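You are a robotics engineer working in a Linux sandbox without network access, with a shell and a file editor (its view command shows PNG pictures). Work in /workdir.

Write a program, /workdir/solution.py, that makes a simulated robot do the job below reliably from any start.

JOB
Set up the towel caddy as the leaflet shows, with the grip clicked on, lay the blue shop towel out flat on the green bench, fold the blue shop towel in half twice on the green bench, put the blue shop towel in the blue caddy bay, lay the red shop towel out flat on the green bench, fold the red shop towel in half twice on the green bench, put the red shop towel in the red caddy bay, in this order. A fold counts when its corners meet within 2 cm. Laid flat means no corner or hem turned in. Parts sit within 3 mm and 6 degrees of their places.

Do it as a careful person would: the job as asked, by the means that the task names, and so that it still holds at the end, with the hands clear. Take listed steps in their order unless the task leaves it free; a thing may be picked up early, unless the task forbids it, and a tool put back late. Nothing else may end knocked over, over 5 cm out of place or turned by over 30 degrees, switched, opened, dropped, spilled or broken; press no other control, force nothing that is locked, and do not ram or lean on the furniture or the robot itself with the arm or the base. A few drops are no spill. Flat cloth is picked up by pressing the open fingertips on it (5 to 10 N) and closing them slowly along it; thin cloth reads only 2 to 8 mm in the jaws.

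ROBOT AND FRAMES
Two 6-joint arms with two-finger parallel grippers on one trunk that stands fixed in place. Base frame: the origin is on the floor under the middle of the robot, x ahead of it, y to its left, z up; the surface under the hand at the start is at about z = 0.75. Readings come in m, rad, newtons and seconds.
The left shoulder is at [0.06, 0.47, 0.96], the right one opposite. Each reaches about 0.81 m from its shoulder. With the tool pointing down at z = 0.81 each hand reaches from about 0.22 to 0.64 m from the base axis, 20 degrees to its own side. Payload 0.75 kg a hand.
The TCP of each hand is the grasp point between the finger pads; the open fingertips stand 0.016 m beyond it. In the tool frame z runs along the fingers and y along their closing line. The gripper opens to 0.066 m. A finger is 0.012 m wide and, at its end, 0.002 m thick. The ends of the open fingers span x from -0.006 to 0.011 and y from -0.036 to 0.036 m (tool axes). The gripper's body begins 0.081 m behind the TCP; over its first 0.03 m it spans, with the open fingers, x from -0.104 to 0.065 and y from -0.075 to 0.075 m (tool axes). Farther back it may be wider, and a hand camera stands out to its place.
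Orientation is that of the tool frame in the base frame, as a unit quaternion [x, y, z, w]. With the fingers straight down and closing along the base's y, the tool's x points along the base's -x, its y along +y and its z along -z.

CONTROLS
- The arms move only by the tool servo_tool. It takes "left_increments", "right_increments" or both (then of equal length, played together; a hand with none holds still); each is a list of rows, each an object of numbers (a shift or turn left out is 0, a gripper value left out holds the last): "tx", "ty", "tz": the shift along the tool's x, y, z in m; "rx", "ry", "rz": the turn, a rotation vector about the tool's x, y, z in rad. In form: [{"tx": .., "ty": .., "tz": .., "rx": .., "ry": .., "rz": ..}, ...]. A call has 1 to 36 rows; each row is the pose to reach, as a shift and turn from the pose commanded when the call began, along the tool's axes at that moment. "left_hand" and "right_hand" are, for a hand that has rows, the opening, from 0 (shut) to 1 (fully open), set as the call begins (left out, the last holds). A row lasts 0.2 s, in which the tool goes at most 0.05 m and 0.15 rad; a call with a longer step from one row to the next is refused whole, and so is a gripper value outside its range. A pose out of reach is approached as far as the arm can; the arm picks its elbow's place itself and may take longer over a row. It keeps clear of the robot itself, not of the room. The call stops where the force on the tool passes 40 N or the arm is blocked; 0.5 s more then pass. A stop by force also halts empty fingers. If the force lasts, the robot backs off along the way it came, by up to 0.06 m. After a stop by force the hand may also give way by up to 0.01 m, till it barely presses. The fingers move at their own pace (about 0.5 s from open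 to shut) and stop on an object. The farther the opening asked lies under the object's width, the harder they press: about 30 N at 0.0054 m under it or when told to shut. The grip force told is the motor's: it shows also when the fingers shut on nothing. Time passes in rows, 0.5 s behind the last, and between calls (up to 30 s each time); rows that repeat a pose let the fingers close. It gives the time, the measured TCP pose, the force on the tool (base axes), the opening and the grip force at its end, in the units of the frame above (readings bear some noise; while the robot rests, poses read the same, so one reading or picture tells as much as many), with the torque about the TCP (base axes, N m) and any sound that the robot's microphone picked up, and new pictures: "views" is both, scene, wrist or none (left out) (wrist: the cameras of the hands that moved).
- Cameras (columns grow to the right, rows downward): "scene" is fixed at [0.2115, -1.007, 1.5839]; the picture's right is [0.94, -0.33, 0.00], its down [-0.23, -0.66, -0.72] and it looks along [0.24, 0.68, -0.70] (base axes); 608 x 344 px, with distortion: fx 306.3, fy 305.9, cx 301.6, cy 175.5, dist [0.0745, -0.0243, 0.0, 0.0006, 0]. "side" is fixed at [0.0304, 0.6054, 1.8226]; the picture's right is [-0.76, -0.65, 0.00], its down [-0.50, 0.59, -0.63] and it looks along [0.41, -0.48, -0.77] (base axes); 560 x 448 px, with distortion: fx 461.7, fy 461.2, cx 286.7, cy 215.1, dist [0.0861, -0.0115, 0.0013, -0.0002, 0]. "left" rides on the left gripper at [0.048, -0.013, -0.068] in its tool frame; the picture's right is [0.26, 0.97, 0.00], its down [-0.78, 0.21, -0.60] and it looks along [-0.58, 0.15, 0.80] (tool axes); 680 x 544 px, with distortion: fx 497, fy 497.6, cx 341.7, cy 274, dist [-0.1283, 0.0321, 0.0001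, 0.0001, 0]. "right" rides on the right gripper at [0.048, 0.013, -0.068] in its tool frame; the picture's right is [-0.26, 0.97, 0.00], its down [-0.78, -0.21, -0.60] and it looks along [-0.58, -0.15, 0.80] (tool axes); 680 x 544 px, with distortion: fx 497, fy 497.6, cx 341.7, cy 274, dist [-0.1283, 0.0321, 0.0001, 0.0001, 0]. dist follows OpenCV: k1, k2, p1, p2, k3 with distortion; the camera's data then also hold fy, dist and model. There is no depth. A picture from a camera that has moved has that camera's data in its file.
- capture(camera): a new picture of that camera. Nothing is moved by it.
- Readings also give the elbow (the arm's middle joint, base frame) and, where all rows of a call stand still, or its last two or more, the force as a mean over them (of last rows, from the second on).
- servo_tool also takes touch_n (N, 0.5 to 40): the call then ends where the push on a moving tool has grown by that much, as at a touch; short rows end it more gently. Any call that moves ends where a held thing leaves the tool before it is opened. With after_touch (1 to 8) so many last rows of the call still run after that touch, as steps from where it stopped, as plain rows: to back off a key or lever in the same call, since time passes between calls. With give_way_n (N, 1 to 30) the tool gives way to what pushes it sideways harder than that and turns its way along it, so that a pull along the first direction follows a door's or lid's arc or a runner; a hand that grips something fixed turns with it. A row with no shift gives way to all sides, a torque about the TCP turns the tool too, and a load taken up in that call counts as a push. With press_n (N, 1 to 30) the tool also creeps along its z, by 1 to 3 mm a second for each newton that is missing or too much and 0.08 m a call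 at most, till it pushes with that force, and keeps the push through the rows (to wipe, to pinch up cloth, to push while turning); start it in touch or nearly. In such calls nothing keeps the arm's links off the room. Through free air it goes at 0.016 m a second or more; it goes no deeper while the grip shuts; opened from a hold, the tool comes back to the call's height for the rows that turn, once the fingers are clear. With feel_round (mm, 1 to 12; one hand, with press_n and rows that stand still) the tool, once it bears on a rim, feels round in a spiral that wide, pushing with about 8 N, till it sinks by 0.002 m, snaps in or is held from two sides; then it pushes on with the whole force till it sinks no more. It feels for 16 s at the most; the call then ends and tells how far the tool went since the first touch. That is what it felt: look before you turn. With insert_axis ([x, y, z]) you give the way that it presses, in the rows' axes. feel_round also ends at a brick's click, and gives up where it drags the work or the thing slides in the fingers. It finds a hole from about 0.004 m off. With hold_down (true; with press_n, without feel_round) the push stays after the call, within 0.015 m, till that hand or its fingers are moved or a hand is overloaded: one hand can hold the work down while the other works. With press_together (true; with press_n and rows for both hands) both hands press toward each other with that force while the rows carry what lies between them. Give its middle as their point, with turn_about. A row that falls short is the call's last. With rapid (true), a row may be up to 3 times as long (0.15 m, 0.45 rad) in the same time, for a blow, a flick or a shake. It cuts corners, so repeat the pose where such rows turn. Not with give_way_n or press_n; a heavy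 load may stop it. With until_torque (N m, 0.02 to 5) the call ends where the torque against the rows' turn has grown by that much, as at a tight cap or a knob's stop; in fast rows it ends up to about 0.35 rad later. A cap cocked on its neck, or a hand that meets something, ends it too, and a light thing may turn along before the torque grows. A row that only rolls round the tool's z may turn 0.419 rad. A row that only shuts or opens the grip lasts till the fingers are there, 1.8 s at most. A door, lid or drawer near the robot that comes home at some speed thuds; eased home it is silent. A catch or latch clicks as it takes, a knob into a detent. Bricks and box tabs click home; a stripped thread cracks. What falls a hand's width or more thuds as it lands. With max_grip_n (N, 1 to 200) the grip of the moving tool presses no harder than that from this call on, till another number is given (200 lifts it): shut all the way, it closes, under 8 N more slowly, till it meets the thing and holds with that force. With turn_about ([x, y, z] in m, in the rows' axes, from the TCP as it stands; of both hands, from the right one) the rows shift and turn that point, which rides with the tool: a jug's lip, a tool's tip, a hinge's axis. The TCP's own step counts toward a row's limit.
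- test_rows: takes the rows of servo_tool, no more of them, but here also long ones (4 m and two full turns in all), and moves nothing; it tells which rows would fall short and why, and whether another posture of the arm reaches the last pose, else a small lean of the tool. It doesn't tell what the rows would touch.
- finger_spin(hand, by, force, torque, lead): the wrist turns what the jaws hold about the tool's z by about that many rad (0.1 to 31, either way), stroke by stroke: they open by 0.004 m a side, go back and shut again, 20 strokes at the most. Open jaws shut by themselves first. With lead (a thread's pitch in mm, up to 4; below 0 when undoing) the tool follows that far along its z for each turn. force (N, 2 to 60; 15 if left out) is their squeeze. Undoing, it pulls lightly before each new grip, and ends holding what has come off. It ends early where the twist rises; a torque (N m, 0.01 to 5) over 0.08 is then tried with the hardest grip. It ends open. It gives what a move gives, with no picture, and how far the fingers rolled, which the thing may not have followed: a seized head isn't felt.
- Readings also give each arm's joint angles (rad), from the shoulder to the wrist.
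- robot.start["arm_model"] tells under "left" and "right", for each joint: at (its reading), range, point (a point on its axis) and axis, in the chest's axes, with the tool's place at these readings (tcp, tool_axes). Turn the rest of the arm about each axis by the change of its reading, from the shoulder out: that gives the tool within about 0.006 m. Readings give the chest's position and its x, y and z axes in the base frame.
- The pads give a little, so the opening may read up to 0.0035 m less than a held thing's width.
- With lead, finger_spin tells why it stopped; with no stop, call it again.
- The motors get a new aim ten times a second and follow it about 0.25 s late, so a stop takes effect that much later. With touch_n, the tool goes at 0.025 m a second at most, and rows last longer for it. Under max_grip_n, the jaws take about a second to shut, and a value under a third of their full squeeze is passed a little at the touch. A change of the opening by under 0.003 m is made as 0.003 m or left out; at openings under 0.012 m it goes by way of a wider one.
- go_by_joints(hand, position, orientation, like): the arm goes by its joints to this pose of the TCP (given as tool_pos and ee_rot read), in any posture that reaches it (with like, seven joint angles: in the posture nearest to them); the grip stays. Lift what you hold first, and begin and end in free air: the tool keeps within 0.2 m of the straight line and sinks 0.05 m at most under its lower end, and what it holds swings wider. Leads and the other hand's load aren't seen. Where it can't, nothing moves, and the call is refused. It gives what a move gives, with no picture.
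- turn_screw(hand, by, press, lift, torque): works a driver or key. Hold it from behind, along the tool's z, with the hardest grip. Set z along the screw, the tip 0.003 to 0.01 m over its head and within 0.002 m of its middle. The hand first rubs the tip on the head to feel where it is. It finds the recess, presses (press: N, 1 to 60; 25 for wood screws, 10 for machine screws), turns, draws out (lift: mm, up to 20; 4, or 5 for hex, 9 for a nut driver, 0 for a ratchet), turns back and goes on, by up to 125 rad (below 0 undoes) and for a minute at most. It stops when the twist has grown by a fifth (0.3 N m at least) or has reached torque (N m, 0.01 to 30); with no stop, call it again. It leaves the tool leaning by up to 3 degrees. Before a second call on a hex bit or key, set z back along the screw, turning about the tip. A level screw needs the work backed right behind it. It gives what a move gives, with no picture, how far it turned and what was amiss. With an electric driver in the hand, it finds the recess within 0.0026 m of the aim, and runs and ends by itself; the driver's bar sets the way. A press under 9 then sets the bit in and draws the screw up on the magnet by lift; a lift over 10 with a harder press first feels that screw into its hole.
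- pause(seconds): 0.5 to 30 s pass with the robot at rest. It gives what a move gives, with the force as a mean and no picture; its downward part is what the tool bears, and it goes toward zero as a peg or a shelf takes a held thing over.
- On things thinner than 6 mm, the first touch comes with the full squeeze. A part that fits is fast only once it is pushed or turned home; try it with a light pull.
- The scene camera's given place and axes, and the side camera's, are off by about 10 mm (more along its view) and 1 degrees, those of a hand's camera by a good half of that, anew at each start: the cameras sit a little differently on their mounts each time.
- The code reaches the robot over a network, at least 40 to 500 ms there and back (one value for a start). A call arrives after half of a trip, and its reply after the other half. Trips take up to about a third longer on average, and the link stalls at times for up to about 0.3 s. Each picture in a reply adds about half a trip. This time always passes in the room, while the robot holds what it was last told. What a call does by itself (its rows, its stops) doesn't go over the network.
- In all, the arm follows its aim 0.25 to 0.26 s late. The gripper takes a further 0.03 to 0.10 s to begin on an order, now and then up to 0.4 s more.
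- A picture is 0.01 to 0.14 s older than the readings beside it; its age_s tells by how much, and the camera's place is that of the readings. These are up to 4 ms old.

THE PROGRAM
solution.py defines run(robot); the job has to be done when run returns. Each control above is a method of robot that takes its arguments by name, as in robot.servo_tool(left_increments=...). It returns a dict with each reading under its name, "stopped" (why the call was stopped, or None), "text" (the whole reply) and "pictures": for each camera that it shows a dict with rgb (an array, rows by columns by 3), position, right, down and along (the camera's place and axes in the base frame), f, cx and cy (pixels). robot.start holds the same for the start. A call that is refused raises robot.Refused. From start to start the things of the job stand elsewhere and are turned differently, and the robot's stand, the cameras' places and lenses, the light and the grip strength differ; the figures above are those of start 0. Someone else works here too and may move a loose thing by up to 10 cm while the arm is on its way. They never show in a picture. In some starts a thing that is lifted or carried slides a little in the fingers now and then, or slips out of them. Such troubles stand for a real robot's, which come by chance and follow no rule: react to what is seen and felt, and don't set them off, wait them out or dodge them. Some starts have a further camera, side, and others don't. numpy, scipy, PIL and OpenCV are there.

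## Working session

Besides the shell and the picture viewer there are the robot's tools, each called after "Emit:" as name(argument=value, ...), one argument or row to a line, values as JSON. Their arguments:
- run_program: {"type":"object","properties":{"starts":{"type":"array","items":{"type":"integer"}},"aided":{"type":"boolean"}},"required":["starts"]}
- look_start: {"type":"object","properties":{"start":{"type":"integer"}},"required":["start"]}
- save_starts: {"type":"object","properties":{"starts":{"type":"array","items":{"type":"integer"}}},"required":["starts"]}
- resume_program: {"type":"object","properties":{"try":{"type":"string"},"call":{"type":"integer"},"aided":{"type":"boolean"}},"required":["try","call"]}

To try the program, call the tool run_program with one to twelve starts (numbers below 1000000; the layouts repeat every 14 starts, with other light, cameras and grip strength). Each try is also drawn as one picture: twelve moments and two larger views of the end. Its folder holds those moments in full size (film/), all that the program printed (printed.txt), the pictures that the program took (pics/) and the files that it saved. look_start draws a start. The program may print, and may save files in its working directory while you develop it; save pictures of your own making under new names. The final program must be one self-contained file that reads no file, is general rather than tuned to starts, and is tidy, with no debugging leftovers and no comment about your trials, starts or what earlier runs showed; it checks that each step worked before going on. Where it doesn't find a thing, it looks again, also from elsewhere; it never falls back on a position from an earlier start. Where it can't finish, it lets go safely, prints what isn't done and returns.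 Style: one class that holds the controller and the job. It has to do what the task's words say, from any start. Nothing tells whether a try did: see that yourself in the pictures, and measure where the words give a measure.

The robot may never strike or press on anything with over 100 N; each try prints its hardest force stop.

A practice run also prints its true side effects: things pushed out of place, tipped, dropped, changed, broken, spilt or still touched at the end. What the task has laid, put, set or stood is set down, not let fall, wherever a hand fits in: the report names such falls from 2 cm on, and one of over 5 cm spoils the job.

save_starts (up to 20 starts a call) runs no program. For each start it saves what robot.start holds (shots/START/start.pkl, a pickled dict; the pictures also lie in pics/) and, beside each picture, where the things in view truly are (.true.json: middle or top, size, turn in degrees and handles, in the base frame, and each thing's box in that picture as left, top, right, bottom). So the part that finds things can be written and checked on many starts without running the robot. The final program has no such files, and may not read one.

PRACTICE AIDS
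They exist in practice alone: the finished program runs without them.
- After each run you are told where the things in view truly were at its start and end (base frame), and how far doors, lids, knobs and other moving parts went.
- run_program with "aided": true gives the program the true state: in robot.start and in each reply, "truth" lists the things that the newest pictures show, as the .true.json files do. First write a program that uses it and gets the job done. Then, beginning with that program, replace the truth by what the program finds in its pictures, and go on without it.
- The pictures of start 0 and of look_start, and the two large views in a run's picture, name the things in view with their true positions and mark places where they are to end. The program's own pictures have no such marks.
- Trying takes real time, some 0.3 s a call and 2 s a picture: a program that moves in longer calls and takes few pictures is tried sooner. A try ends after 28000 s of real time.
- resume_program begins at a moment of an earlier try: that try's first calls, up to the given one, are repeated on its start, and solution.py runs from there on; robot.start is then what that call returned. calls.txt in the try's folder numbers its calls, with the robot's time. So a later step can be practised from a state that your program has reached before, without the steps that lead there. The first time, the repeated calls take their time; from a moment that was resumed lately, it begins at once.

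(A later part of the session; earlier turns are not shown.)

```bash
cd /workdir && cat src/p7_towel.py
```

```text
    # -------------------------------------------------------------- handling a towel

    def can_work(self, hand, pose):
        """Whether the hand can be at this pose near the bench, clear of the room and of the robot's body."""
        return self.clear_of_room(pose) and body_of(pose)[:, 0].min() > 0.165 and self.posture(hand, pose) is not None

    def holds_cloth(self, hand):
        return 0.0009 < self.width(hand) < 0.02

    def half_span(self, hands):
        """Half the distance between the fingertips of these hands."""
        tips = [fingertips_of(self.pose(hand)) for hand in hands]
        return np.linalg.norm(tips[0] - tips[-1]) / 2

    def approach(self, towel, poses, opening):
        """Brings the hands over their poses, by way of a look. Tells whether the towel is still as it was."""
        middle = np.mean([pose[0] for pose in poses.values()], 0)
        for hand in HANDS:
            if hand not in poses:
                self.park(hand)
        for hand, pose in poses.items():
            self.jump(hand, (pose[0] + 0.08 * UP + 0.02 * unit(pose[0] - middle), pose[1]))
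        self.move({hand: raised(pose, 0.07) for hand, pose in poses.items()}, grip=dict.fromkeys(poses, opening))
        return all(self.unmoved(towel, self.look(hand), fingertips_of(pose)) for hand, pose in poses.items())

    def touch_down(self, poses, force):
        """Lowers the fingertips onto the cloth at the poses and presses them on it."""
        self.move({hand: raised(pose, 0.025) for hand, pose in poses.items()})
        push = np.outer([0, 0, 0, 0.4, 0.8, 1], -force * UP)
        self.follow({hand: [raised(pose, z) for z in (0.016, 0.007, 0.002, 0, 0, 0)] for hand, pose in poses.items()},
                    forces=dict.fromkeys(poses, push))

    def let_go(self, hands, opening=0.45):
        """Opens the hands by stages and lifts them off the cloth."""
        self.follow({hand: [self.arms[hand].goal] * 3 for hand in hands}, grip=dict.fromkeys(hands, opening))
        self.follow({hand: [raised(self.arms[hand].goal, z) for z in (0.005, 0.01)] for hand in hands})
        self.move({hand: [self.arms[hand].goal[0] + z * UP for z in (0.005, 0.08)] for hand in hands}, speed=0.1,
                  grip=dict.fromkeys(hands, 1.0))

    def slide_towel(self, towel, point, goal, angle):
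        """Slides the towel under two fingertips so that it turns by the angle and its point comes to the goal.

        Returns it as it then lies.
        """
        depth = ndimage.distance_transform_edt(towel.inner)
        deep = towel.points[depth > 0.6 * depth.max()]
        middle = at(deep[np.argmin(np.linalg.norm(deep - towel.centre, axis=1))], 0)
        axis = bearing(np.linalg.eigh(np.cov(towel.points[towel.inner][:, :2].T))[1][:, 1])
        end, options = goal + turn(angle * UP) @ (middle - point), []

        def least_leaning(hand, yaw, share):
            poses = (fingertips_over(middle + share * (end - middle), hand_down(yaw + share * angle, pitch), 0.002)
                     for pitch in (0, 0.12, -0.12, 0.24, -0.24, 0.36, -0.36))
            return next((pose for pose in poses if self.can_work(hand, pose) and self.can_work(hand, raised(pose, 0.1))), None)

        for hand, yaw in itertools.product(HANDS, axis + np.arange(8) * np.pi / 4):
            path = list(itertools.takewhile(bool, (least_leaning(hand, yaw, k / 12) for k in range(13))))
            rolls = np.array([self.posture(hand, pose)[5] for pose in path])
            path = path[:min([len(path), *(np.flatnonzero(np.abs(np.diff(rolls)) > 1) + 1)])]
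            if len(path) > 1:
                awkward = 0.9 * np.cos(yaw - axis) ** 2 + 0.1 * np.abs(rolls).max() + 10 * max(1 + pose[1][2, 2] for pose in path)
                options.append((len(path) - awkward, hand, path))
        if not options:
            return towel
        _, hand, path = max(options, key=lambda option: option[0])
        if self.approach(towel, {hand: path[0]}, 1.0):
            self.move({hand: raised(path[0], 0.03)})
            for level in (0.018, 0.012, 0.006, 0.0) if self.folds_of(towel) is None else (0.0,):
                self.follow({hand: [raised(path[0], level)] * 2}, forces={hand: -2 * UP})
                height = self.pose(hand)[0][2] - path[0][0][2]
                if height > level + 0.001:
                    break
            self.log("slide", hand, len(path), np.degrees(angle), level, height)
            self.move({hand: [raised(pose, max(level, height - 0.001)) for pose in path]}, speed=0.1, rest=1,
                      forces={hand: -3 * UP})
            self.move({hand: self.pose(hand)[0] + 0.09 * UP})
            slid = self.find_towel(towel.colour, fingertips_of(self.pose(hand)))
            if np.linalg.norm(slid.outline[::20, None] - towel.outline, axis=2).min(1).mean() > 0.006:
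                self.laid = turn(angle * (len(path) - 1) / 12 * UP) @ self.laid
            return slid
        return self.find_towel(towel.colour, towel.centre)

    @staticmethod
    def grip_pose(grip, inside=0.0, height=0.0, tilt=0.0):
        """The tool's pose with its fingertips this far inward of the grip's point; tilt points them inward."""
        rotation = turn(tilt * np.cross(grip.inward, UP)) @ hand_down(bearing(grip.along), grip.pitch)
        return fingertips_over(grip.point + inside * grip.inward, rotation, grip.point[2] - BENCH_Z + height)

    def plan_grips(self, spots, least=0.0, sweep=0.0):
        """Grips at spots, given for each hand as a point, the way the hand faces and the way into the cloth.

        Each hand leans as little as it may. None if the hands cannot be there together.
        """
        choices = [[grip for pitch in np.arange(least, 0.76, 0.05)
                    for grip in [SimpleNamespace(point=point, along=along, inward=inward, pitch=pitch)]
                    if all(self.can_work(hand, self.grip_pose(grip, *off)) for off in itertools.product({0, -sweep}, (0, 0.09)))]
                   for hand, (point, along, inward) in spots.items()]
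        ways = np.array([heading(angle) for angle in np.arange(0, np.pi, 0.2)]).T
        for grips in sorted(itertools.product(*choices), key=lambda grips: sum(grip.pitch ** 2 for grip in grips)):
            spans = [body_of(self.grip_pose(grip)) @ ways for grip in grips]
            if len(grips) == 1 or (spans[0].min(0) - spans[1].max(0)).max() > 0.005:
                return dict(zip(spots, grips))
        return None

    def plan_tow(self, routes):
        """The poses of shut fingertips that press on the cloth along routes of points, as far as they can go."""
        def spot(hand, point, swivel):
            shoulder = self.arms[hand].points[1]
            along = heading(bearing(point - shoulder) - np.sign(shoulder[1]) * swivel)
            return point + 0.005 * along, along, np.cross(UP, along)

        best = []
        for swivels in itertools.product((0.4, 0.0, 0.8), repeat=len(routes)):
            plans = (self.plan_grips({hand: spot(hand, *stop) for hand, *stop in zip(routes, stops, swivels)}, 0.25)
                     for stops in zip(*routes.values()) if min(stop[0] for stop in stops) > 0.26)
            best = max(best, list(itertools.takewhile(bool, plans)), key=len)
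            if len(best) == min(map(len, routes.values())):
                break
        return {hand: [self.grip_pose(plan[hand]) for plan in best] for hand in routes} if len(best) > 1 else None

    def tow(self, towel, paths):
        """Draws the cloth along the bench under the fingertips; that leaves no crease. Returns the towel as it then lies."""
        poses, place = {hand: path[0] for hand, path in paths.items()}, towel.centre
        if self.approach(towel, poses, 0.0):
            self.touch_down(poses, 5)
            self.move({hand: path[1:] for hand, path in paths.items()}, speed=0.1, rest=1, forces=dict.fromkeys(paths, -5 * UP))
            self.log("towed", [(gap(path[-1], self.pose(hand))[:3] * 1000, fingertips_of(path[-1]) * 1000) for hand, path in paths.items()])
            self.move({hand: self.pose(hand)[0] + 0.09 * UP for hand in paths})
            ends = np.mean([path[-1][0] for path in paths.values()], 0)
            place = ends + 0.08 * unit(towel.centre - ends)
        self.hold(list(paths), grip=dict.fromkeys(paths, 1.0))
        return self.find_towel(towel.colour, place)

    def pinch(self, towel, grips, bite, plies=1):
        """Pinches up so many plies at each grip; a hand that gets nothing tries again a little farther in.

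        Tells whether every hand holds them and no more.
        """
        poses = {hand: self.grip_pose(grip, tilt=LEVEL * (plies == 2)) for hand, grip in grips.items()}
        if not self.approach(towel, poses, (NIP[0] if plies == 2 else bite) / JAW):
            return False
        if plies == 2:
            self.crease(poses)
        for attempt in range(3):
            if attempt:
                self.move({hand: raised(pose, 0.02) for hand, pose in poses.items()}, 0.1)
            if attempt or plies == 2:
                self.hold(list(poses), grip=dict.fromkeys(poses, bite / JAW))
            self.touch_down(poses, 9 if plies == 2 else 7)
            if self.hold(list(poses), 2, grip=dict.fromkeys(poses, 0.0), max_grip_n=30):
                self.hold(list(poses), 2, grip=dict.fromkeys(poses, 0.0))
            self.log("pinched", [(gap(poses[hand], self.pose(hand))[:3] * 1000, self.width(hand), grips[hand].pitch) for hand in poses])
            poses = {hand: (pose[0] + 0.003 * (grips[hand].along + grips[hand].inward), pose[1])
                     for hand, pose in poses.items() if not self.holds_cloth(hand)}
            if not poses:
                return plies > 1 or max(map(self.width, grips)) < 0.005
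        return False

    def crease(self, poses):
        """Nips a ridge into the strip under both hands, so that its two plies rise as one in the pinch that follows."""
        self.touch_down(poses, 9)
        self.hold(HANDS, 2, grip=dict.fromkeys(HANDS, NIP[1] / JAW), max_grip_n=30)
        self.mark("seed")
        self.follow({hand: [raised(pose, z) for z in (0, 0, 0.002, 0.008, 0.016, 0.02)] for hand, pose in poses.items()})

    def grips_across(self, towel, folds, way):
        """Grips for both hands on the line that halves the towel, or None."""
        (far_right, far_left, near_left, near_right), _ = self.square_of(towel, SIDE / (folds + 1))
        spots = []
        for side, far, near in ((-1, far_left, near_left), (1, far_right, near_right)):
            ahead = unit(far - near)
            inward = side * np.cross(UP, ahead)
            spot = (far + near) / 2 + 0.03 * inward
            before, behind, beside = (self.span_of(towel, spot, axis) for axis in (ahead, -ahead, -inward))
            creased = 0.0 if folds else -way * np.clip(SIDE - before - behind, 0, 0.008)
            spots.append(spot + (before - behind + creased) / 2 * ahead + (FOLD_INSET - beside) * inward)
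            self.log("spans", before * 1000, behind * 1000, beside * 1000, spots[-1] * 1000)
        left, right = spots
        along = unit(right - left)
        ahead = np.cross(UP, along)
        return self.plan_grips({"left": (left, along, ahead), "right": (right, -along, ahead)}, 0.35)

    def sweep(self, grips, widths, tilt, force):
        """Takes the pressed fingers through these widths: the inner one stands still at the grip's point,
        and the outer one sweeps over the cloth."""
        def poses(width):
            return {hand: self.grip_pose(grip, -width / 2, -width / 2 * np.sin(tilt), tilt)
                    for hand, grip in grips.items()}

        self.touch_down(poses(widths[0]), force)
        for width in widths[1:]:
            self.follow({hand: [pose] for hand, pose in poses(width).items()}, forces=dict.fromkeys(grips, -force * UP),
                        grip=dict.fromkeys(grips, width / JAW * (width > 0.011)), max_grip_n=30)
        self.hold(list(grips), 2)
        self.log("swept", [(gap(poses(widths[-1])[hand], self.pose(hand))[:3] * 1000, self.width(hand)) for hand in grips])

    def carry(self, routes, speed):
        """Moves held cloth; after a stop it goes on to the routes' ends. Tells whether every hand still holds it."""
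        if self.move(routes, speed):
            self.move({hand: route[-1] for hand, route in routes.items()}, speed)
        return all(map(self.holds_cloth, routes))

    def choose_hem(self, towel, boldness=0.0, favoured=0):
        """The two corners that most likely end one hem, the left hand's first, and whether that hem is to be
        the far one (1) or the near one (-1), of which one may be favoured. None if there are no such corners."""
        options = []
        for first, second in itertools.permutations(self.corners_of(towel)[:7], 2):
            side = self.side_of(towel, first.index, second.index)
            if 0.11 < side.span < SIDE + 0.015 and side.length < 1.1 * SIDE and max(first.doubt, second.doubt) < 3.3:
                way = 1 if side.outward[0] > -0.3 else -1
                doubt = (first.doubt + second.doubt + side.blur / 5 + 15 * side.bulge.max() - 33 * side.bulge.min()
                         - (0.3 * way + 2 * favoured) * side.outward[0] - 1.5 * side.span + boldness * self.chance.normal())
                options.append((doubt, (first, second)[::-way], way))
        options.sort(key=lambda option: option[0])
        self.log("pairs", [(o[0], o[1][0].point[:2], o[1][1].point[:2]) for o in options[:3]])
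        return options[0][1:] if options else None

    @staticmethod
    def spot_on_hem(corner, other, side):
        """Where fingers close across the hem just inside a corner: the point, the way along the hem and the way
        into the cloth. side tells which of the corner's legs leads to the other corner.

        A corner that is folded under the rest shows that hem as its other leg.
        """
        chord = bearing(other.point - corner.point)
        if corner.covered[side] > 0.015:
            along = corner.legs[-side]
            inward = -side * np.cross(UP, along)
            return corner.point + 0.005 * along + 0.009 * inward, along, inward
        along = heading(chord + np.clip(wrap(bearing(corner.legs[side]) - chord), -0.6, 0.6))
        point = corner.point + HEM_INSET * along
        along = heading(bearing(along) + np.clip(wrap(chord - bearing(along)), -0.35, 0.35))
        inward = side * np.cross(UP, along)
        return point + 0.012 * inward, along, inward

    def grips_on_hem(self, corners, way):
        """Grips at both ends of a hem, or None."""
        return self.plan_grips({hand: self.spot_on_hem(corner, other, side) for hand, corner, other, side
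                                in zip(HANDS, corners, corners[::-1], (-way, way))}, 0.2)

    def stretch(self, towel, corners, way):
        """Tows the corners apart till their hem lies straight between the arms.

        Returns the towel as it then lies and the hem's ends; those are None if the corners did not come along.
< truncated lines 246-330 >
...way)
            if grips:
                return towel, grips, way
            if towel.area > 0.04:
                towel, corners = self.stretch(towel, corners, way)
                return towel, corners and self.grips_on_hem(corners, way), way
            middle = (corners[0].point + corners[1].point) / 2
            towel = self.slide_towel(towel, middle, WORK + [0.045 * way - 0.03, 0, 0], turn_for(*corners))
        return self.tease(towel, self.chance.permutation(self.corners_of(towel)[:3])), None, 0

    def spread(self, towel, boldness):
        """Takes the towel by a hem and lays it out, or does what makes that possible. Returns it as it then lies.

        boldness is how far chance may overrule the choice of the hem.
        """
        grips, way, plies = self.grip_in_caddy(towel), 1, 8
        if not grips:
            (towel, grips, way), plies = self.offer_hem(towel, boldness), 1
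        if not grips:
            return towel
        place = towel.centre
        if self.pinch(towel, grips, BITES[0], plies):
            self.lay_out(grips, way)
            place = WORK
        self.let_go(list(grips))
        return self.find_towel(towel.colour, place)

    def square_of(self, towel, width):
        """The towel's corners, from the far right one anticlockwise with a side of this width as the far one,
        and the turn that would square it to the robot."""
        quad = self.quad_of(towel)
        sides = np.roll(quad.corners, -1, 0) - quad.corners
        angles = [wrap(np.pi / 2 - bearing(sides[k] - sides[k - 2])) for k in range(4)]
        far = min(range(4), key=lambda k: abs(angles[k]) + 9 * (abs(quad.sides[k] - width) > 0.06))
        return np.roll(quad.corners, -far, 0), angles[far]

    def smooth(self, towel, far):
        """Strokes the two near or far corners of the spread towel outward. Returns it as it then lies."""
        far_right, far_left, near_left, near_right = self.square_of(towel, SIDE)[0]
        pair, spots = (far_left, far_right) if far else (near_left, near_right), {}
        for hand, corner, other in zip(HANDS, pair, pair[::-1]):
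            along = unit(other - corner)
            across = unit(towel.centre - corner - (towel.centre - corner) @ along * along)
            inward, along = np.cos(0.6) * across + np.sin(0.6) * along, np.cos(0.6) * along - np.sin(0.6) * across
            spots[hand] = (corner + 0.003 * along + 0.048 * inward, along, inward)
        grips = self.plan_grips(spots, 0.35 if far else 0.1, JAW / 2)
        self.log("smooth", grips and [grip.pitch for grip in grips.values()])
        if grips and self.approach(towel, {hand: self.grip_pose(grip) for hand, grip in grips.items()}, 0.0):
            self.sweep(grips, np.linspace(0.004, 0.064, 6), -0.015, 3)
            self.move({hand: self.pose(hand)[0] + 0.08 * UP for hand in HANDS}, speed=0.15)
        return self.find_towel(towel.colour, towel.centre)

    def skew_of(self, towel):
        """How far the spread towel's far hem lies to the left of its near one."""
        squared = towel.points[towel.inner] @ turn(self.square_of(towel, SIDE)[1] * UP).T
        return 12 * np.cov(squared[:, :2].T)[0, 1] / SIDE

    def shear(self, towel, change):
        """Draws the ends of a diagonal apart till the skew has changed by so much. Returns the towel as it then lies."""
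        far_right, far_left, near_left, near_right = self.square_of(towel, SIDE)[0]
        ends = (far_left, near_right) if change > 0 else (near_left, far_right)
        ways = dict(zip(HANDS, np.outer([1, -1], unit(ends[0] - ends[1]))))
        paths = self.plan_tow({hand: end - np.outer([0.034, 0.022], ways[hand]) for hand, end in zip(HANDS, ends)})
        if not paths:
            return self.slide_towel(towel, towel.centre, WORK, 0.0)
        poses = {hand: path[0] for hand, path in paths.items()}
        if self.approach(towel, poses, 0.0):
            self.touch_down(poses, 5)
            start = self.half_span(HANDS)
            for pull in np.arange(0.003, 0.018, 0.0015):
                self.follow({hand: [nudge(pose, np.r_[pull * ways[hand], 0, 0, 0])] for hand, pose in poses.items()},
                            forces=dict.fromkeys(HANDS, -5 * UP))
                if self.half_span(HANDS) - start > 0.64 * abs(change) + 0.0006:
                    break
            self.log("sheared", change * 1000, pull * 1000, (self.half_span(HANDS) - start) * 1000)
            self.move({hand: self.pose(hand)[0] + 0.08 * UP for hand in HANDS}, speed=0.15)
        return self.find_towel(towel.colour, towel.centre)

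    def neaten(self, towel):
        """Smooths the spread towel's corners and pulls it square. Returns it as it then lies."""
        for far in (False, True):
            towel = self.smooth(towel, far)
        for _ in range(2):
            quad = self.quad_of(towel)
            if quad.curls.max() > CURL:
                towel = self.smooth(towel, quad.corners[quad.curls.argmax()][0] > towel.centre[0])
        for _ in range(3):
            change = SKEW - self.skew_of(towel)
            self.log("skew", self.skew_of(towel) * 1000)
            if self.folds_of(towel) != 0 or abs(change) < 0.0015:
                break
            towel = self.shear(towel, change)
        self.log("skew", self.skew_of(towel) * 1000)
        return towel

    def drape(self, grips, stops, way):
        """The poses in which both hands lay down the cloth that they hold at these grips, along the stops."""
        middle = (grips["left"].point + grips["right"].point) / 2
        square = turn((-np.pi / 2 - bearing(grips["left"].along)) * UP)
        routes = {hand: [] for hand in grips}
        for run, height, most in stops:
            for lean in np.r_[most:0:-0.1, 0]:
                poses = {hand: fingertips_over(WORK + [way * run - 0.01, 0, 0] + square @ (grip.point - middle),
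                                               turn([0, way * lean, 0]) @ square @ self.grip_pose(grip)[1], height)
                         for hand, grip in grips.items()}
                if all(self.can_work(hand, pose) for hand, pose in poses.items()):
                    break
            self.log("lean", lean)
            for hand, pose in poses.items():
                routes[hand].append(pose)
        return routes

    def fold(self, towel, folds):
        """Folds the towel in half, or first slides it to where that can be done. Returns it as it then lies.

        Both hands pinch up its middle, so that the halves hang side by side, and draw them down onto the bench.
        """
        angle, way = self.square_of(towel, SIDE / (folds + 1))[1], 1 if folds else -np.sign(self.laid[0])
        if folds and self.laid @ heading(-angle) < 0:
            return self.slide_towel(towel, towel.centre, WORK, wrap(angle + np.pi))
        grips = self.grips_across(towel, folds, way)
        if not grips or abs(angle) > 0.4:
            return self.slide_towel(towel, towel.centre, WORK, angle)
        stops, place = DRAPES[folds], towel.centre
        routes = self.drape(grips, stops, way)
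        if self.pinch(towel, grips, BITES[folds + 1], folds + 1):
            self.truth("pinched")
            self.carry({hand: [self.grip_pose(grip, 0, 0.06), self.grip_pose(grip, 0, stops[0][1])]
                        for hand, grip in grips.items()}, 0.12)
            self.hold(HANDS, 2)
            self.truth("plumb")
            self.carry({hand: route[:1] for hand, route in routes.items()}, 0.12)
            self.hold(HANDS, 2)
            self.truth("hanging")
            self.carry({hand: route[1:] for hand, route in routes.items()}, 0.12)
            self.log("widths", [self.width(hand) for hand in HANDS])
            self.laid = way * heading(0.0 if folds else -np.pi / 2)
            place = WORK + [way * (stops[-1][0] - SIDE / 4), 0, 0]
        self.let_go(HANDS, 0.25)
        return self.find_towel(towel.colour, place)

    def stow(self, towel):
        """Scoops up the folded towel by its spine and draws it over the caddy's side into its bay, or first
        slides it to where that can be done. Returns it as it then lies, or None once it is in the bay."""
        self.park("left")
        self.survey(BAY_VIEWS[towel.colour][:1])
        angle = self.square_of(towel, SIDE / 2)[1]
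        inward = min((heading(k * np.pi / 2 - angle) for k in range(4)), key=lambda way: way @ self.laid)
        stage = compose(self.caddy, placed(LABELS[towel.colour], STAGE))[0]
        angle = wrap(bearing(self.caddy[1][:, 1]) - bearing(inward))
        point = towel.centre - ASIDE * np.cross(inward, UP)
        point += (SCOOP - self.span_of(towel, point, -inward)) * inward
        grips = self.plan_grips({"right": (at(point, 0.003), np.cross(inward, UP), inward)}, 0.0, JAW / 2)
        self.log("stage", angle, (towel.centre - stage) * 1000, bool(grips))
        if not grips or abs(angle) > 0.2 or np.linalg.norm(towel.centre - stage) > 0.025:
            return self.slide_towel(towel, towel.centre, stage, angle)
        wide = SCOOP + 0.01
        if self.approach(towel, {"right": self.grip_pose(grips["right"], -wide / 2)}, wide / JAW):
            self.sweep(grips, np.linspace(wide, 0.01, 6), 0.05, 4)
            self.truth("scooped")
            if self.holds_cloth("right"):
                u = LABELS[towel.colour] - ASIDE / 2
                self.carry({"right": [compose(self.caddy, fingertips_at((u, v, z), hand_down(0.0))) for v, z in STOW]}, 0.07)
                self.truth("in bay")
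                self.log("width", self.width("right"))
        self.let_go(["right"], 0.6)
        stowed = self.find_in_bay(towel.colour)
        if not stowed:
            return self.find_towel(towel.colour, stage)
        try:
            self.flatten(stowed)
        except self.troubles:
            self.withdraw()
        return None

    def find_in_bay(self, colour):
        """The towel if it lies within its bay, else None."""
        self.park("left")
        views = self.survey(BAY_VIEWS[colour])
        middle = compose(self.caddy, placed(LABELS[colour]))[0]
        towel = self.outline_towel(colour, views, middle, FLOOR + 0.006)
        if not towel:
            return None
        self.seen(towel, views)
        self.log("bay", np.abs((towel.outline - middle) @ self.caddy[1]).max(0) * 1000)
        return towel if np.abs((towel.outline - middle) @ self.caddy[1]).max() < 0.11 else None

    def flatten(self, towel):
        """Holds the stowed towel's spine down with one finger, and with the other strokes out the hump that the
        grip has left in its upper plies."""
        along, across, _ = self.caddy[1].T
        middle = compose(self.caddy, placed(LABELS[towel.colour] - ASIDE / 2))[0]
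        spine = min(self.span_of(towel, middle, -across) - PIN, 0.075)
        grips = self.plan_grips({"right": (at(middle - spine * across, FLOOR + 0.004), along, -across)}, 0.0, JAW / 2)
        self.log("flatten", spine * 1000, grips and grips["right"].pitch)
        widths = np.linspace(0.046, 0.065, 4)
        if grips and self.try_jump("right", self.grip_pose(grips["right"], -widths[0] / 2, 0.15)):
            for _ in range(2):
                self.move({"right": self.grip_pose(grips["right"], -widths[0] / 2, 0.045)}, grip={"right": widths[0] / JAW})
                self.sweep(grips, widths, -0.005, 6)
                self.move({"right": self.pose("right")[0] + 0.04 * UP}, speed=0.1)
                self.truth("stroked")
            self.move({"right": self.pose("right")[0] + 0.1 * UP})

    def put_away(self, colour):
        """Lays the towel out, folds it twice and stows it. What comes next is read from how it lies."""
        towel, folds, spreads, neat = self.find_towel(colour), None, 0, False
        for _ in range(MOST_STEPS):
            seen = None if self.grip_in_caddy(towel) else self.folds_of(towel)
            folds = seen if seen == 0 or (folds is not None and seen in (folds, folds + 1)) else None
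            self.log("STATE", colour, folds)
            self.mark(f"{colour}_{self.robot.n}")
            try:
                if folds is None:
                    if spreads == MOST_SPREADS:
                        break
                    towel, spreads, neat = self.spread(towel, 0.3 * max(0, spreads - 2)), spreads + 1, False
                elif folds == 0 and not neat:
                    towel, neat = self.neaten(towel), True
                elif folds < 2:
                    towel = self.fold(towel, folds)
                else:
                    stray, towel = self.stray_of(towel), self.stow(towel)
                    if not towel:
                        if stray > 0.02:
                            print(f"Not done: the corners of the {colour} towel do not meet within 2 cm.")
                        return
            except self.troubles as trouble:
                self.log("TROUBLE", trouble)
                self.withdraw()
                towel = self.find_towel(colour, towel.centre)
        raise JobError(f"the {colour} towel is not folded and stowed")

    def withdraw(self):
        """Lowers whatever cloth the hands hold, lets it go and takes them out of the way."""
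        lowered = {}
        for hand in filter(self.holds_cloth, HANDS):
            pose = self.pose(hand)
            u, v, _ = np.abs((fingertips_of(pose) - self.caddy[0]) @ self.caddy[1])
            lowest = BENCH_Z + 0.015 + RIM * (u < CADDY_U + 0.04 and v < CADDY_V + 0.04)
            lowered[hand] = raised(pose, min(0.0, lowest - fingertips_of(pose)[2]))
        if lowered:
            self.try_move(lowered)
            self.hold(list(lowered), 3, grip=dict.fromkeys(lowered, 0.5))
        for hand in HANDS:
            if self.pose(hand)[0][2] < BENCH_Z + 0.12:
                self.try_move({hand: raised(self.pose(hand), 0.09)})
            self.try_jump(hand, (np.array(PARKED[hand]), hand_down(0.0)))

    def try_move(self, goals):
        """Moves the hands as far toward their goals as they can reach."""
        starts = {hand: self.pose(hand) for hand in goals}
        for share in (1.0, 0.7, 0.4):
            try:
                self.move({hand: blend(starts[hand], goal, share) for hand, goal in goals.items()}, 0.1)
                return
            except self.troubles:
                continue

    # ------------------------------------------------------------------------- job

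    def run(self):
        steps = [("find the caddy", self.calibrate), ("set up the caddy", self.set_up_caddy),
                 ("put away the blue towel", lambda: self.put_away("blue")),
                 ("put away the red towel", lambda: self.put_away("red"))]
        try:
            while steps:
                steps[0][1]()
                steps.pop(0)
        except self.troubles as trouble:
            print(f"Stopped: {trouble}. Not done: {', '.join(name for name, _ in steps)}.")
        self.withdraw()


def run(robot):
    TowelJob(robot).run()
```

```bash
cd /workdir && cat an9.py | head -70; python3 an9.py 078 | cut -c1-200; ls tries 2>/dev/null | tail -3; ls | head -100 | tr '\n' ' '
```

```text
# one line per towel: variant, passes, fold 1 gap, plumb, fold 2, stow
import sys,glob,re,numpy as np
f=lambda a:str(np.round(a).astype(int).tolist()).replace(' ','')
def arr(l,tag): return np.array(eval('[['+l.split(tag)[1].split('[[',1)[1].lstrip('[').split(']]')[0]+']]'),float)
mx=lambda C:round(max(np.linalg.norm(a-b) for a in C for b in C))
for d in sorted(glob.glob(f'runs/{sys.argv[1]}*')):
    T=open(d+'/log.txt').read(); k=d[14:]
    for l in T.split('\n'):
        if 'FAILED' in l or 'TROUBLE' in l or 'Error' in l: print(k,'  !',l[:110])
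    for part in T.split('VARIANT')[1:]:
        L=part.split('\n'); v=re.sub("[{}' :]",'',L[0]); out=[k,v,'st',''.join(x.split()[-1][0] for x in L if 'STATE' in x)]
        I=[i for i,l in enumerate(L) if 'TRUE plumb' in l and [x for x in L[:i] if 'STATE' in x][-1].endswith(' 1')]
        if I:
            i=I[-1]; A=arr([x for x in L[:i] if 'SEEN' in x][-1],'TRUE'); P=arr(L[i],'plumb'); S=[arr(x,'TRUE') for x in L[i:] if 'SEEN' in x and 'TRUE [[' in x]
            o=np.argsort(-A[:,0]); BO,LI=sorted(o[:2],key=lambda k:-A[k,2]); TO,UI=sorted(o[2:],key=lambda k:-A[k,2]); K=[LI,UI,TO]
            def rel(C,e): e=np.array(e,float); n=np.cross([0,0,1],e); return f((C[K]-C[BO])@e)+f((C[K]-C[BO])@n)+'z'+f(C[[BO]+K,2])+' =%d'%mx(C)
            out+=['f1',mx(A[[BO,LI]]),mx(A[[UI,TO]]),'plumb',f(P[[BO]+K,2]),'F2',rel(S[0],[-1,0,0])]
            if S[-1][:,1].mean()<-230: out+=['BAY',rel(S[-1],[0,1,0])]
        print(*out)
221 bluedrape2,shift0.0 st N001122 f1 9 7 plumb [39,33,32,37] F2 [10,10,8][-1,-8,-6]z[1,2,4,11] =14 BAY [-2,1,-14][5,-2,6]z[7,10,12,19] =19
221 reddrape1,shift0.0025 st N001122 f1 3 9 plumb [33,28,29,34] F2 [6,5,5][-2,-2,-4]z[1,2,4,14] =14 BAY [-12,-14,-15][1,2,-3]z[8,11,11,23] =21
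222 bluedrape1,shift0.0025 st N001122 f1 4 5 plumb [29,26,9,19] F2 [7,28,19][-2,-20,-11]z[5,7,1,8] =35 BAY [2,23,9][2,-15,-5]z[10,13,7,16] =28
222 reddrape2,shift0.0025 st N001122 f1 7 10 plumb [31,26,26,32] F2 [5,7,0][1,-6,-2]z[3,4,4,18] =16 BAY [1,3,-18][3,-3,8]z[9,11,11,24] =27
223   ! [375 652s] TOWEL FAILED blue the blue towel is not folded and stowed
223 bluedrape2,shift0.0025 st N0011N f1 9 5 plumb [29,1,1,16] F2 [62,64,26][-77,-67,-4]z[3,1,1,1] =99
224 bluedrape1,shift0.0 st N001122 f1 9 2 plumb [36,20,30,31] F2 [19,6,8][-12,2,0]z[1,1,1,5] =22 BAY [-14,-30,-25][0,5,3]z[10,13,9,11] =30
224 reddrape2,shift0.0025 st N001122 f1 6 14 plumb [33,16,29,32] F2 [17,-1,-1][-8,2,-2]z[2,1,4,22] =28 BAY [-19,-39,-39][13,19,16]z[15,9,7,26] =44
225 bluedrape2,shift0.0 st N001122 f1 12 7 plumb [30,13,29,62] F2 [21,6,4][-9,5,5]z[2,1,1,11] =24 BAY [18,-1,-17][-3,5,8]z[7,8,8,19] =38
225 reddrape1,shift0.0 st N001122 f1 18 15 plumb [32,30,25,35] F2 [5,12,9][3,-10,-11]z[1,2,3,18] =22 BAY [-2,5,-16][6,-2,4]z[7,8,10,24] =26
226 bluedrape1,shift0.0025 st N001122 f1 2 8 plumb [32,16,32,33] F2 [19,6,7][-11,3,3]z[2,1,2,10] =22 BAY [11,-4,-10][-7,7,12]z[7,8,7,18] =30
226 reddrape2,shift0.0 st N001122 f1 5 11 plumb [31,27,28,33] F2 [5,8,2][1,-2,-7]z[1,2,3,17] =18 BAY [-12,-11,-26][7,3,5]z[7,11,12,22] =30
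227 bluedrape2,shift0.0025 st N001122 f1 6 7 plumb [30,27,14,41] F2 [7,20,-6][1,12,32]z[1,2,1,7] =34 BAY [3,16,-3][2,2,22]z[7,8,7,14] =28
227 reddrape1,shift0.0025 st N001122 f1 20 8 plumb [38,27,28,33] F2 [19,19,18][14,13,13]z[1,1,3,16] =27 BAY [-12,-13,-14][8,8,9]z[7,10,12,21] =22
228 bluedrape1,shift0.0 st N001122 f1 4 5 plumb [29,15,32,34] F2 [18,5,6][-11,2,1]z[2,3,3,9] =21 BAY [11,-6,-19][-5,10,18]z[7,9,7,15] =38
228 reddrape2,shift0.0 st N001122 f1 5 10 plumb [33,15,34,41] F2 [18,-2,-7][-12,3,9]z[1,1,1,17] =36 BAY [2,-16,-32][-9,4,14]z[8,8,8,21] =43
229 bluedrape2,shift0.0 st N001122 f1 9 8 plumb [30,16,28,32] F2 [18,3,3][-7,2,3]z[1,1,3,11] =21 BAY [8,-5,-7][-4,-17,-16]z[8,17,11,18] =20
229 reddrape1,shift0.0025 st N001122 f1 19 10 plumb [36,27,28,35] F2 [5,9,6][1,-8,-7]z[1,2,3,17] =18 BAY [-13,-11,-11][4,-4,-5]z[7,12,13,23] =20
230 bluedrape1,shift0.0025 st N001122 f1 5 7 plumb [32,29,32,33] F2 [5,8,7][2,-1,1]z[1,3,3,12] =13 BAY [1,0,-7][3,4,10]z[7,9,10,17] =16
230 reddrape2,shift0.0025 st N001122 f1 15 8 plumb [37,31,32,37] F2 [6,5,1][0,-4,-3]z[1,2,4,16] =15 BAY [-3,-1,-14][5,1,9]z[7,7,9,18] =20
231 bluedrape2,shift0.0025 st N001122 f1 3 7 plumb [29,15,30,35] F2 [18,6,1][-12,-1,-1]z[2,2,4,12] =23 BAY [0,-14,-30][-2,5,11]z[10,12,11,19] =33
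231 reddrape1,shift0.0 st N001122 f1 6 8 plumb [44,30,31,35] F2 [20,21,21][-8,-13,-13]z[1,1,2,14] =28 BAY [-4,-1,1][9,0,0]z[7,8,9,21] =17
232 bluedrape1,shift0.0 st N001122 f1 10 8 plumb [33,16,37,38] F2 [21,4,7][-13,4,2]z[2,2,2,11] =25 BAY [-3,-19,-15][11,20,18]z[7,11,7,16] =28
232 reddrape2,shift0.0025 st N001122 f1 6 13 plumb [33,30,28,34] F2 [6,9,4][-2,-7,-4]z[1,2,2,19] =19 BAY [0,-4,-22][0,-18,0]z[7,9,10,21] =28
NOTES.md __pycache__ an.py an2.py an3.py an4.py an5.py an6.py an7.py an8.py an9.py base.py build.py cal.pkl cal2.pkl dev.py devrun.py dry.py dry2.py e1.py e2.py e78.py e78b.py e78c.py e79.py e79b.py ed.py exp1.py exp10.py exp11.py exp2.py exp3.py exp4.py exp5.py exp6.py exp7.py exp8.py exp9.py fits.pkl full.py job.py lf.sh lg.sh mont.py p7_old.txt p7_old2.txt pairs.pkl pics pri.pkl rm.py runs seen.pkl sh.py shots so.py solution.py src src_061 src_069 src_072 src_074 src_077 src_078 src_079 ss.py start0 sv.py sw.py t1.py t10.py t11.py t12.py t13.py t14.py t15.py t16.py t17.py t18.py t19.py t2.py t20.py t21.py t22.py t23.py t24.py t25.py t26.py t27.py t28.py t29.py t3.py t30.py t31.py t32.py t33.py t34.py t35.py t36.py t37.py t38.py 
```

```bash
cd /workdir; grep -n "^[A-Z_, ]* = " src/p0_head.py | cut -c1-220
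```

```text
16:HANDS = ("left", "right")
17:UP = np.array([0.0, 0.0, 1.0])
18:BENCH_Z = 0.75
19:JAW = 0.066                      # full opening
20:FINGERTIP = np.array([0.0039, 0.0, 0.0155])
21:PAD = FINGERTIP - [0, 0, 0.006]  # where a held part pivots
24:JOINTS = [0, 1, 3, 4, 5, 6]
25:STIFFNESS = np.array([80.0, 135.0, 200.0, 30.0, 60.0, 12.0])
26:ROW_TIME, ROW_SHIFT, ROW_TURN, MAX_ROWS = 0.2, 0.049, 0.147, 36
30:PARKED = {"left": (0.27, 0.40, 1.05), "right": (0.27, -0.45, 1.08)}
31:CADDY_VIEWS = {
39:CALIBRATION_SPREAD = [0.015] * 3 + [0.06, 0.04, 0.04] + [0.01] * 3 + [0.015] * 3 + [0.005, 0.005, 0.002] + [0.006] * 2
42:CADDY_U, CADDY_V, RIM, FLOOR = 0.206, 0.101, 0.045, 0.006
43:LABELS = {"red": 0.094, "blue": -0.100}
44:SPARE_SLOT = (0.190, 0.0, FLOOR)
47:SURVEYS = [[(0.10, 0, 0.30, 0, -5), (-0.04, 0, 0.30, 0, -50), (-0.10, 0, 0.28, 0, -28)],
51:STANDING = [0.01, 0.01, 0.0002, 0.002, 0.002, 0.1]      # how far a standing part may be from a guess
57:CLIP = dict(outline=[(0.025, 0), (0.025, 0.040)], thick=0.015, rounded=0.0005, hold=0.029, by_ends=True,
59:DIVIDER = SimpleNamespace(
63:GRIP = SimpleNamespace(
67:PARTS = [DIVIDER, GRIP,
74:SIDE = 0.276
75:WORK = np.array([0.405, -0.015, BENCH_Z])
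76:TOWEL_PLACES = [(0.40, 0.25), WORK[:2], (0.62, 0.05), (0.62, 0.38), (0.28, 0.42), (0.40, -0.38)]
77:TOWEL_VIEWS = [("right", (0.3, -0.45)), ("left", (0.3, 0.45)), ("left", (-0.5, 0.0))]
78:HEM_INSET = 0.011                # from a towel's side to the hand on its hem
79:FOLD_INSET = 0.020               # from a towel's side to the hand that folds it
80:LEVEL = 0.005                    # the tilt at which both fingertips of a leaning hand press alike
81:CURL = 0.008                     # how far a flat corner may seem to fall short
82:BITES = (0.032, 0.040, 0.055)    # the openings that pinch up a hem, a flat towel's middle and a strip's middle
83:NIP = (0.036, 0.017)             # the openings between which a ridge is nipped into a strip
84:SCOOP = 0.054                    # how much of a folded towel is gathered to carry it
85:ASIDE = 0.016                    # how far from its middle that is done, toward its loose corners
86:SKEW = 0.0035                    # the skew to which a towel is pulled, as it springs back a little
87:PIN = 0.008                      # from a stowed towel's spine to the finger that holds it down
88:MOST_SPREADS, MOST_STEPS = 5, 24
93:LIFT = [(-0.075, 0.22), (-0.135, 0.31), (-0.17, 0.30)]
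94:LAY = [(-0.17, 0.27), (-0.12, 0.25), (-0.06, 0.22), (0.0, 0.16), (0.055, 0.085), (0.095, 0.035), (0.135, 0.006)]
95:DRAPES = [[(-0.115, 0.149, 0.8), (-0.095, 0.131, 0.8), (-0.046, 0.120, 0.8), (0.005, 0.105, 0.7), (0.050, 0.078, 0.5),
102:STAGE = 0.225
103:STOW = [(0.185, 0.03), (0.15, 0.065), (0.105, 0.088), (0.06, 0.092), (0.02, 0.075), (-0.008, 0.045), (-0.028, 0.013)]
104:BAY_VIEWS = {colour: [(u, 0, 0.33, 90, -35), (u, 0, 0.33, -135, -35)] for colour, u in LABELS.items()}
```

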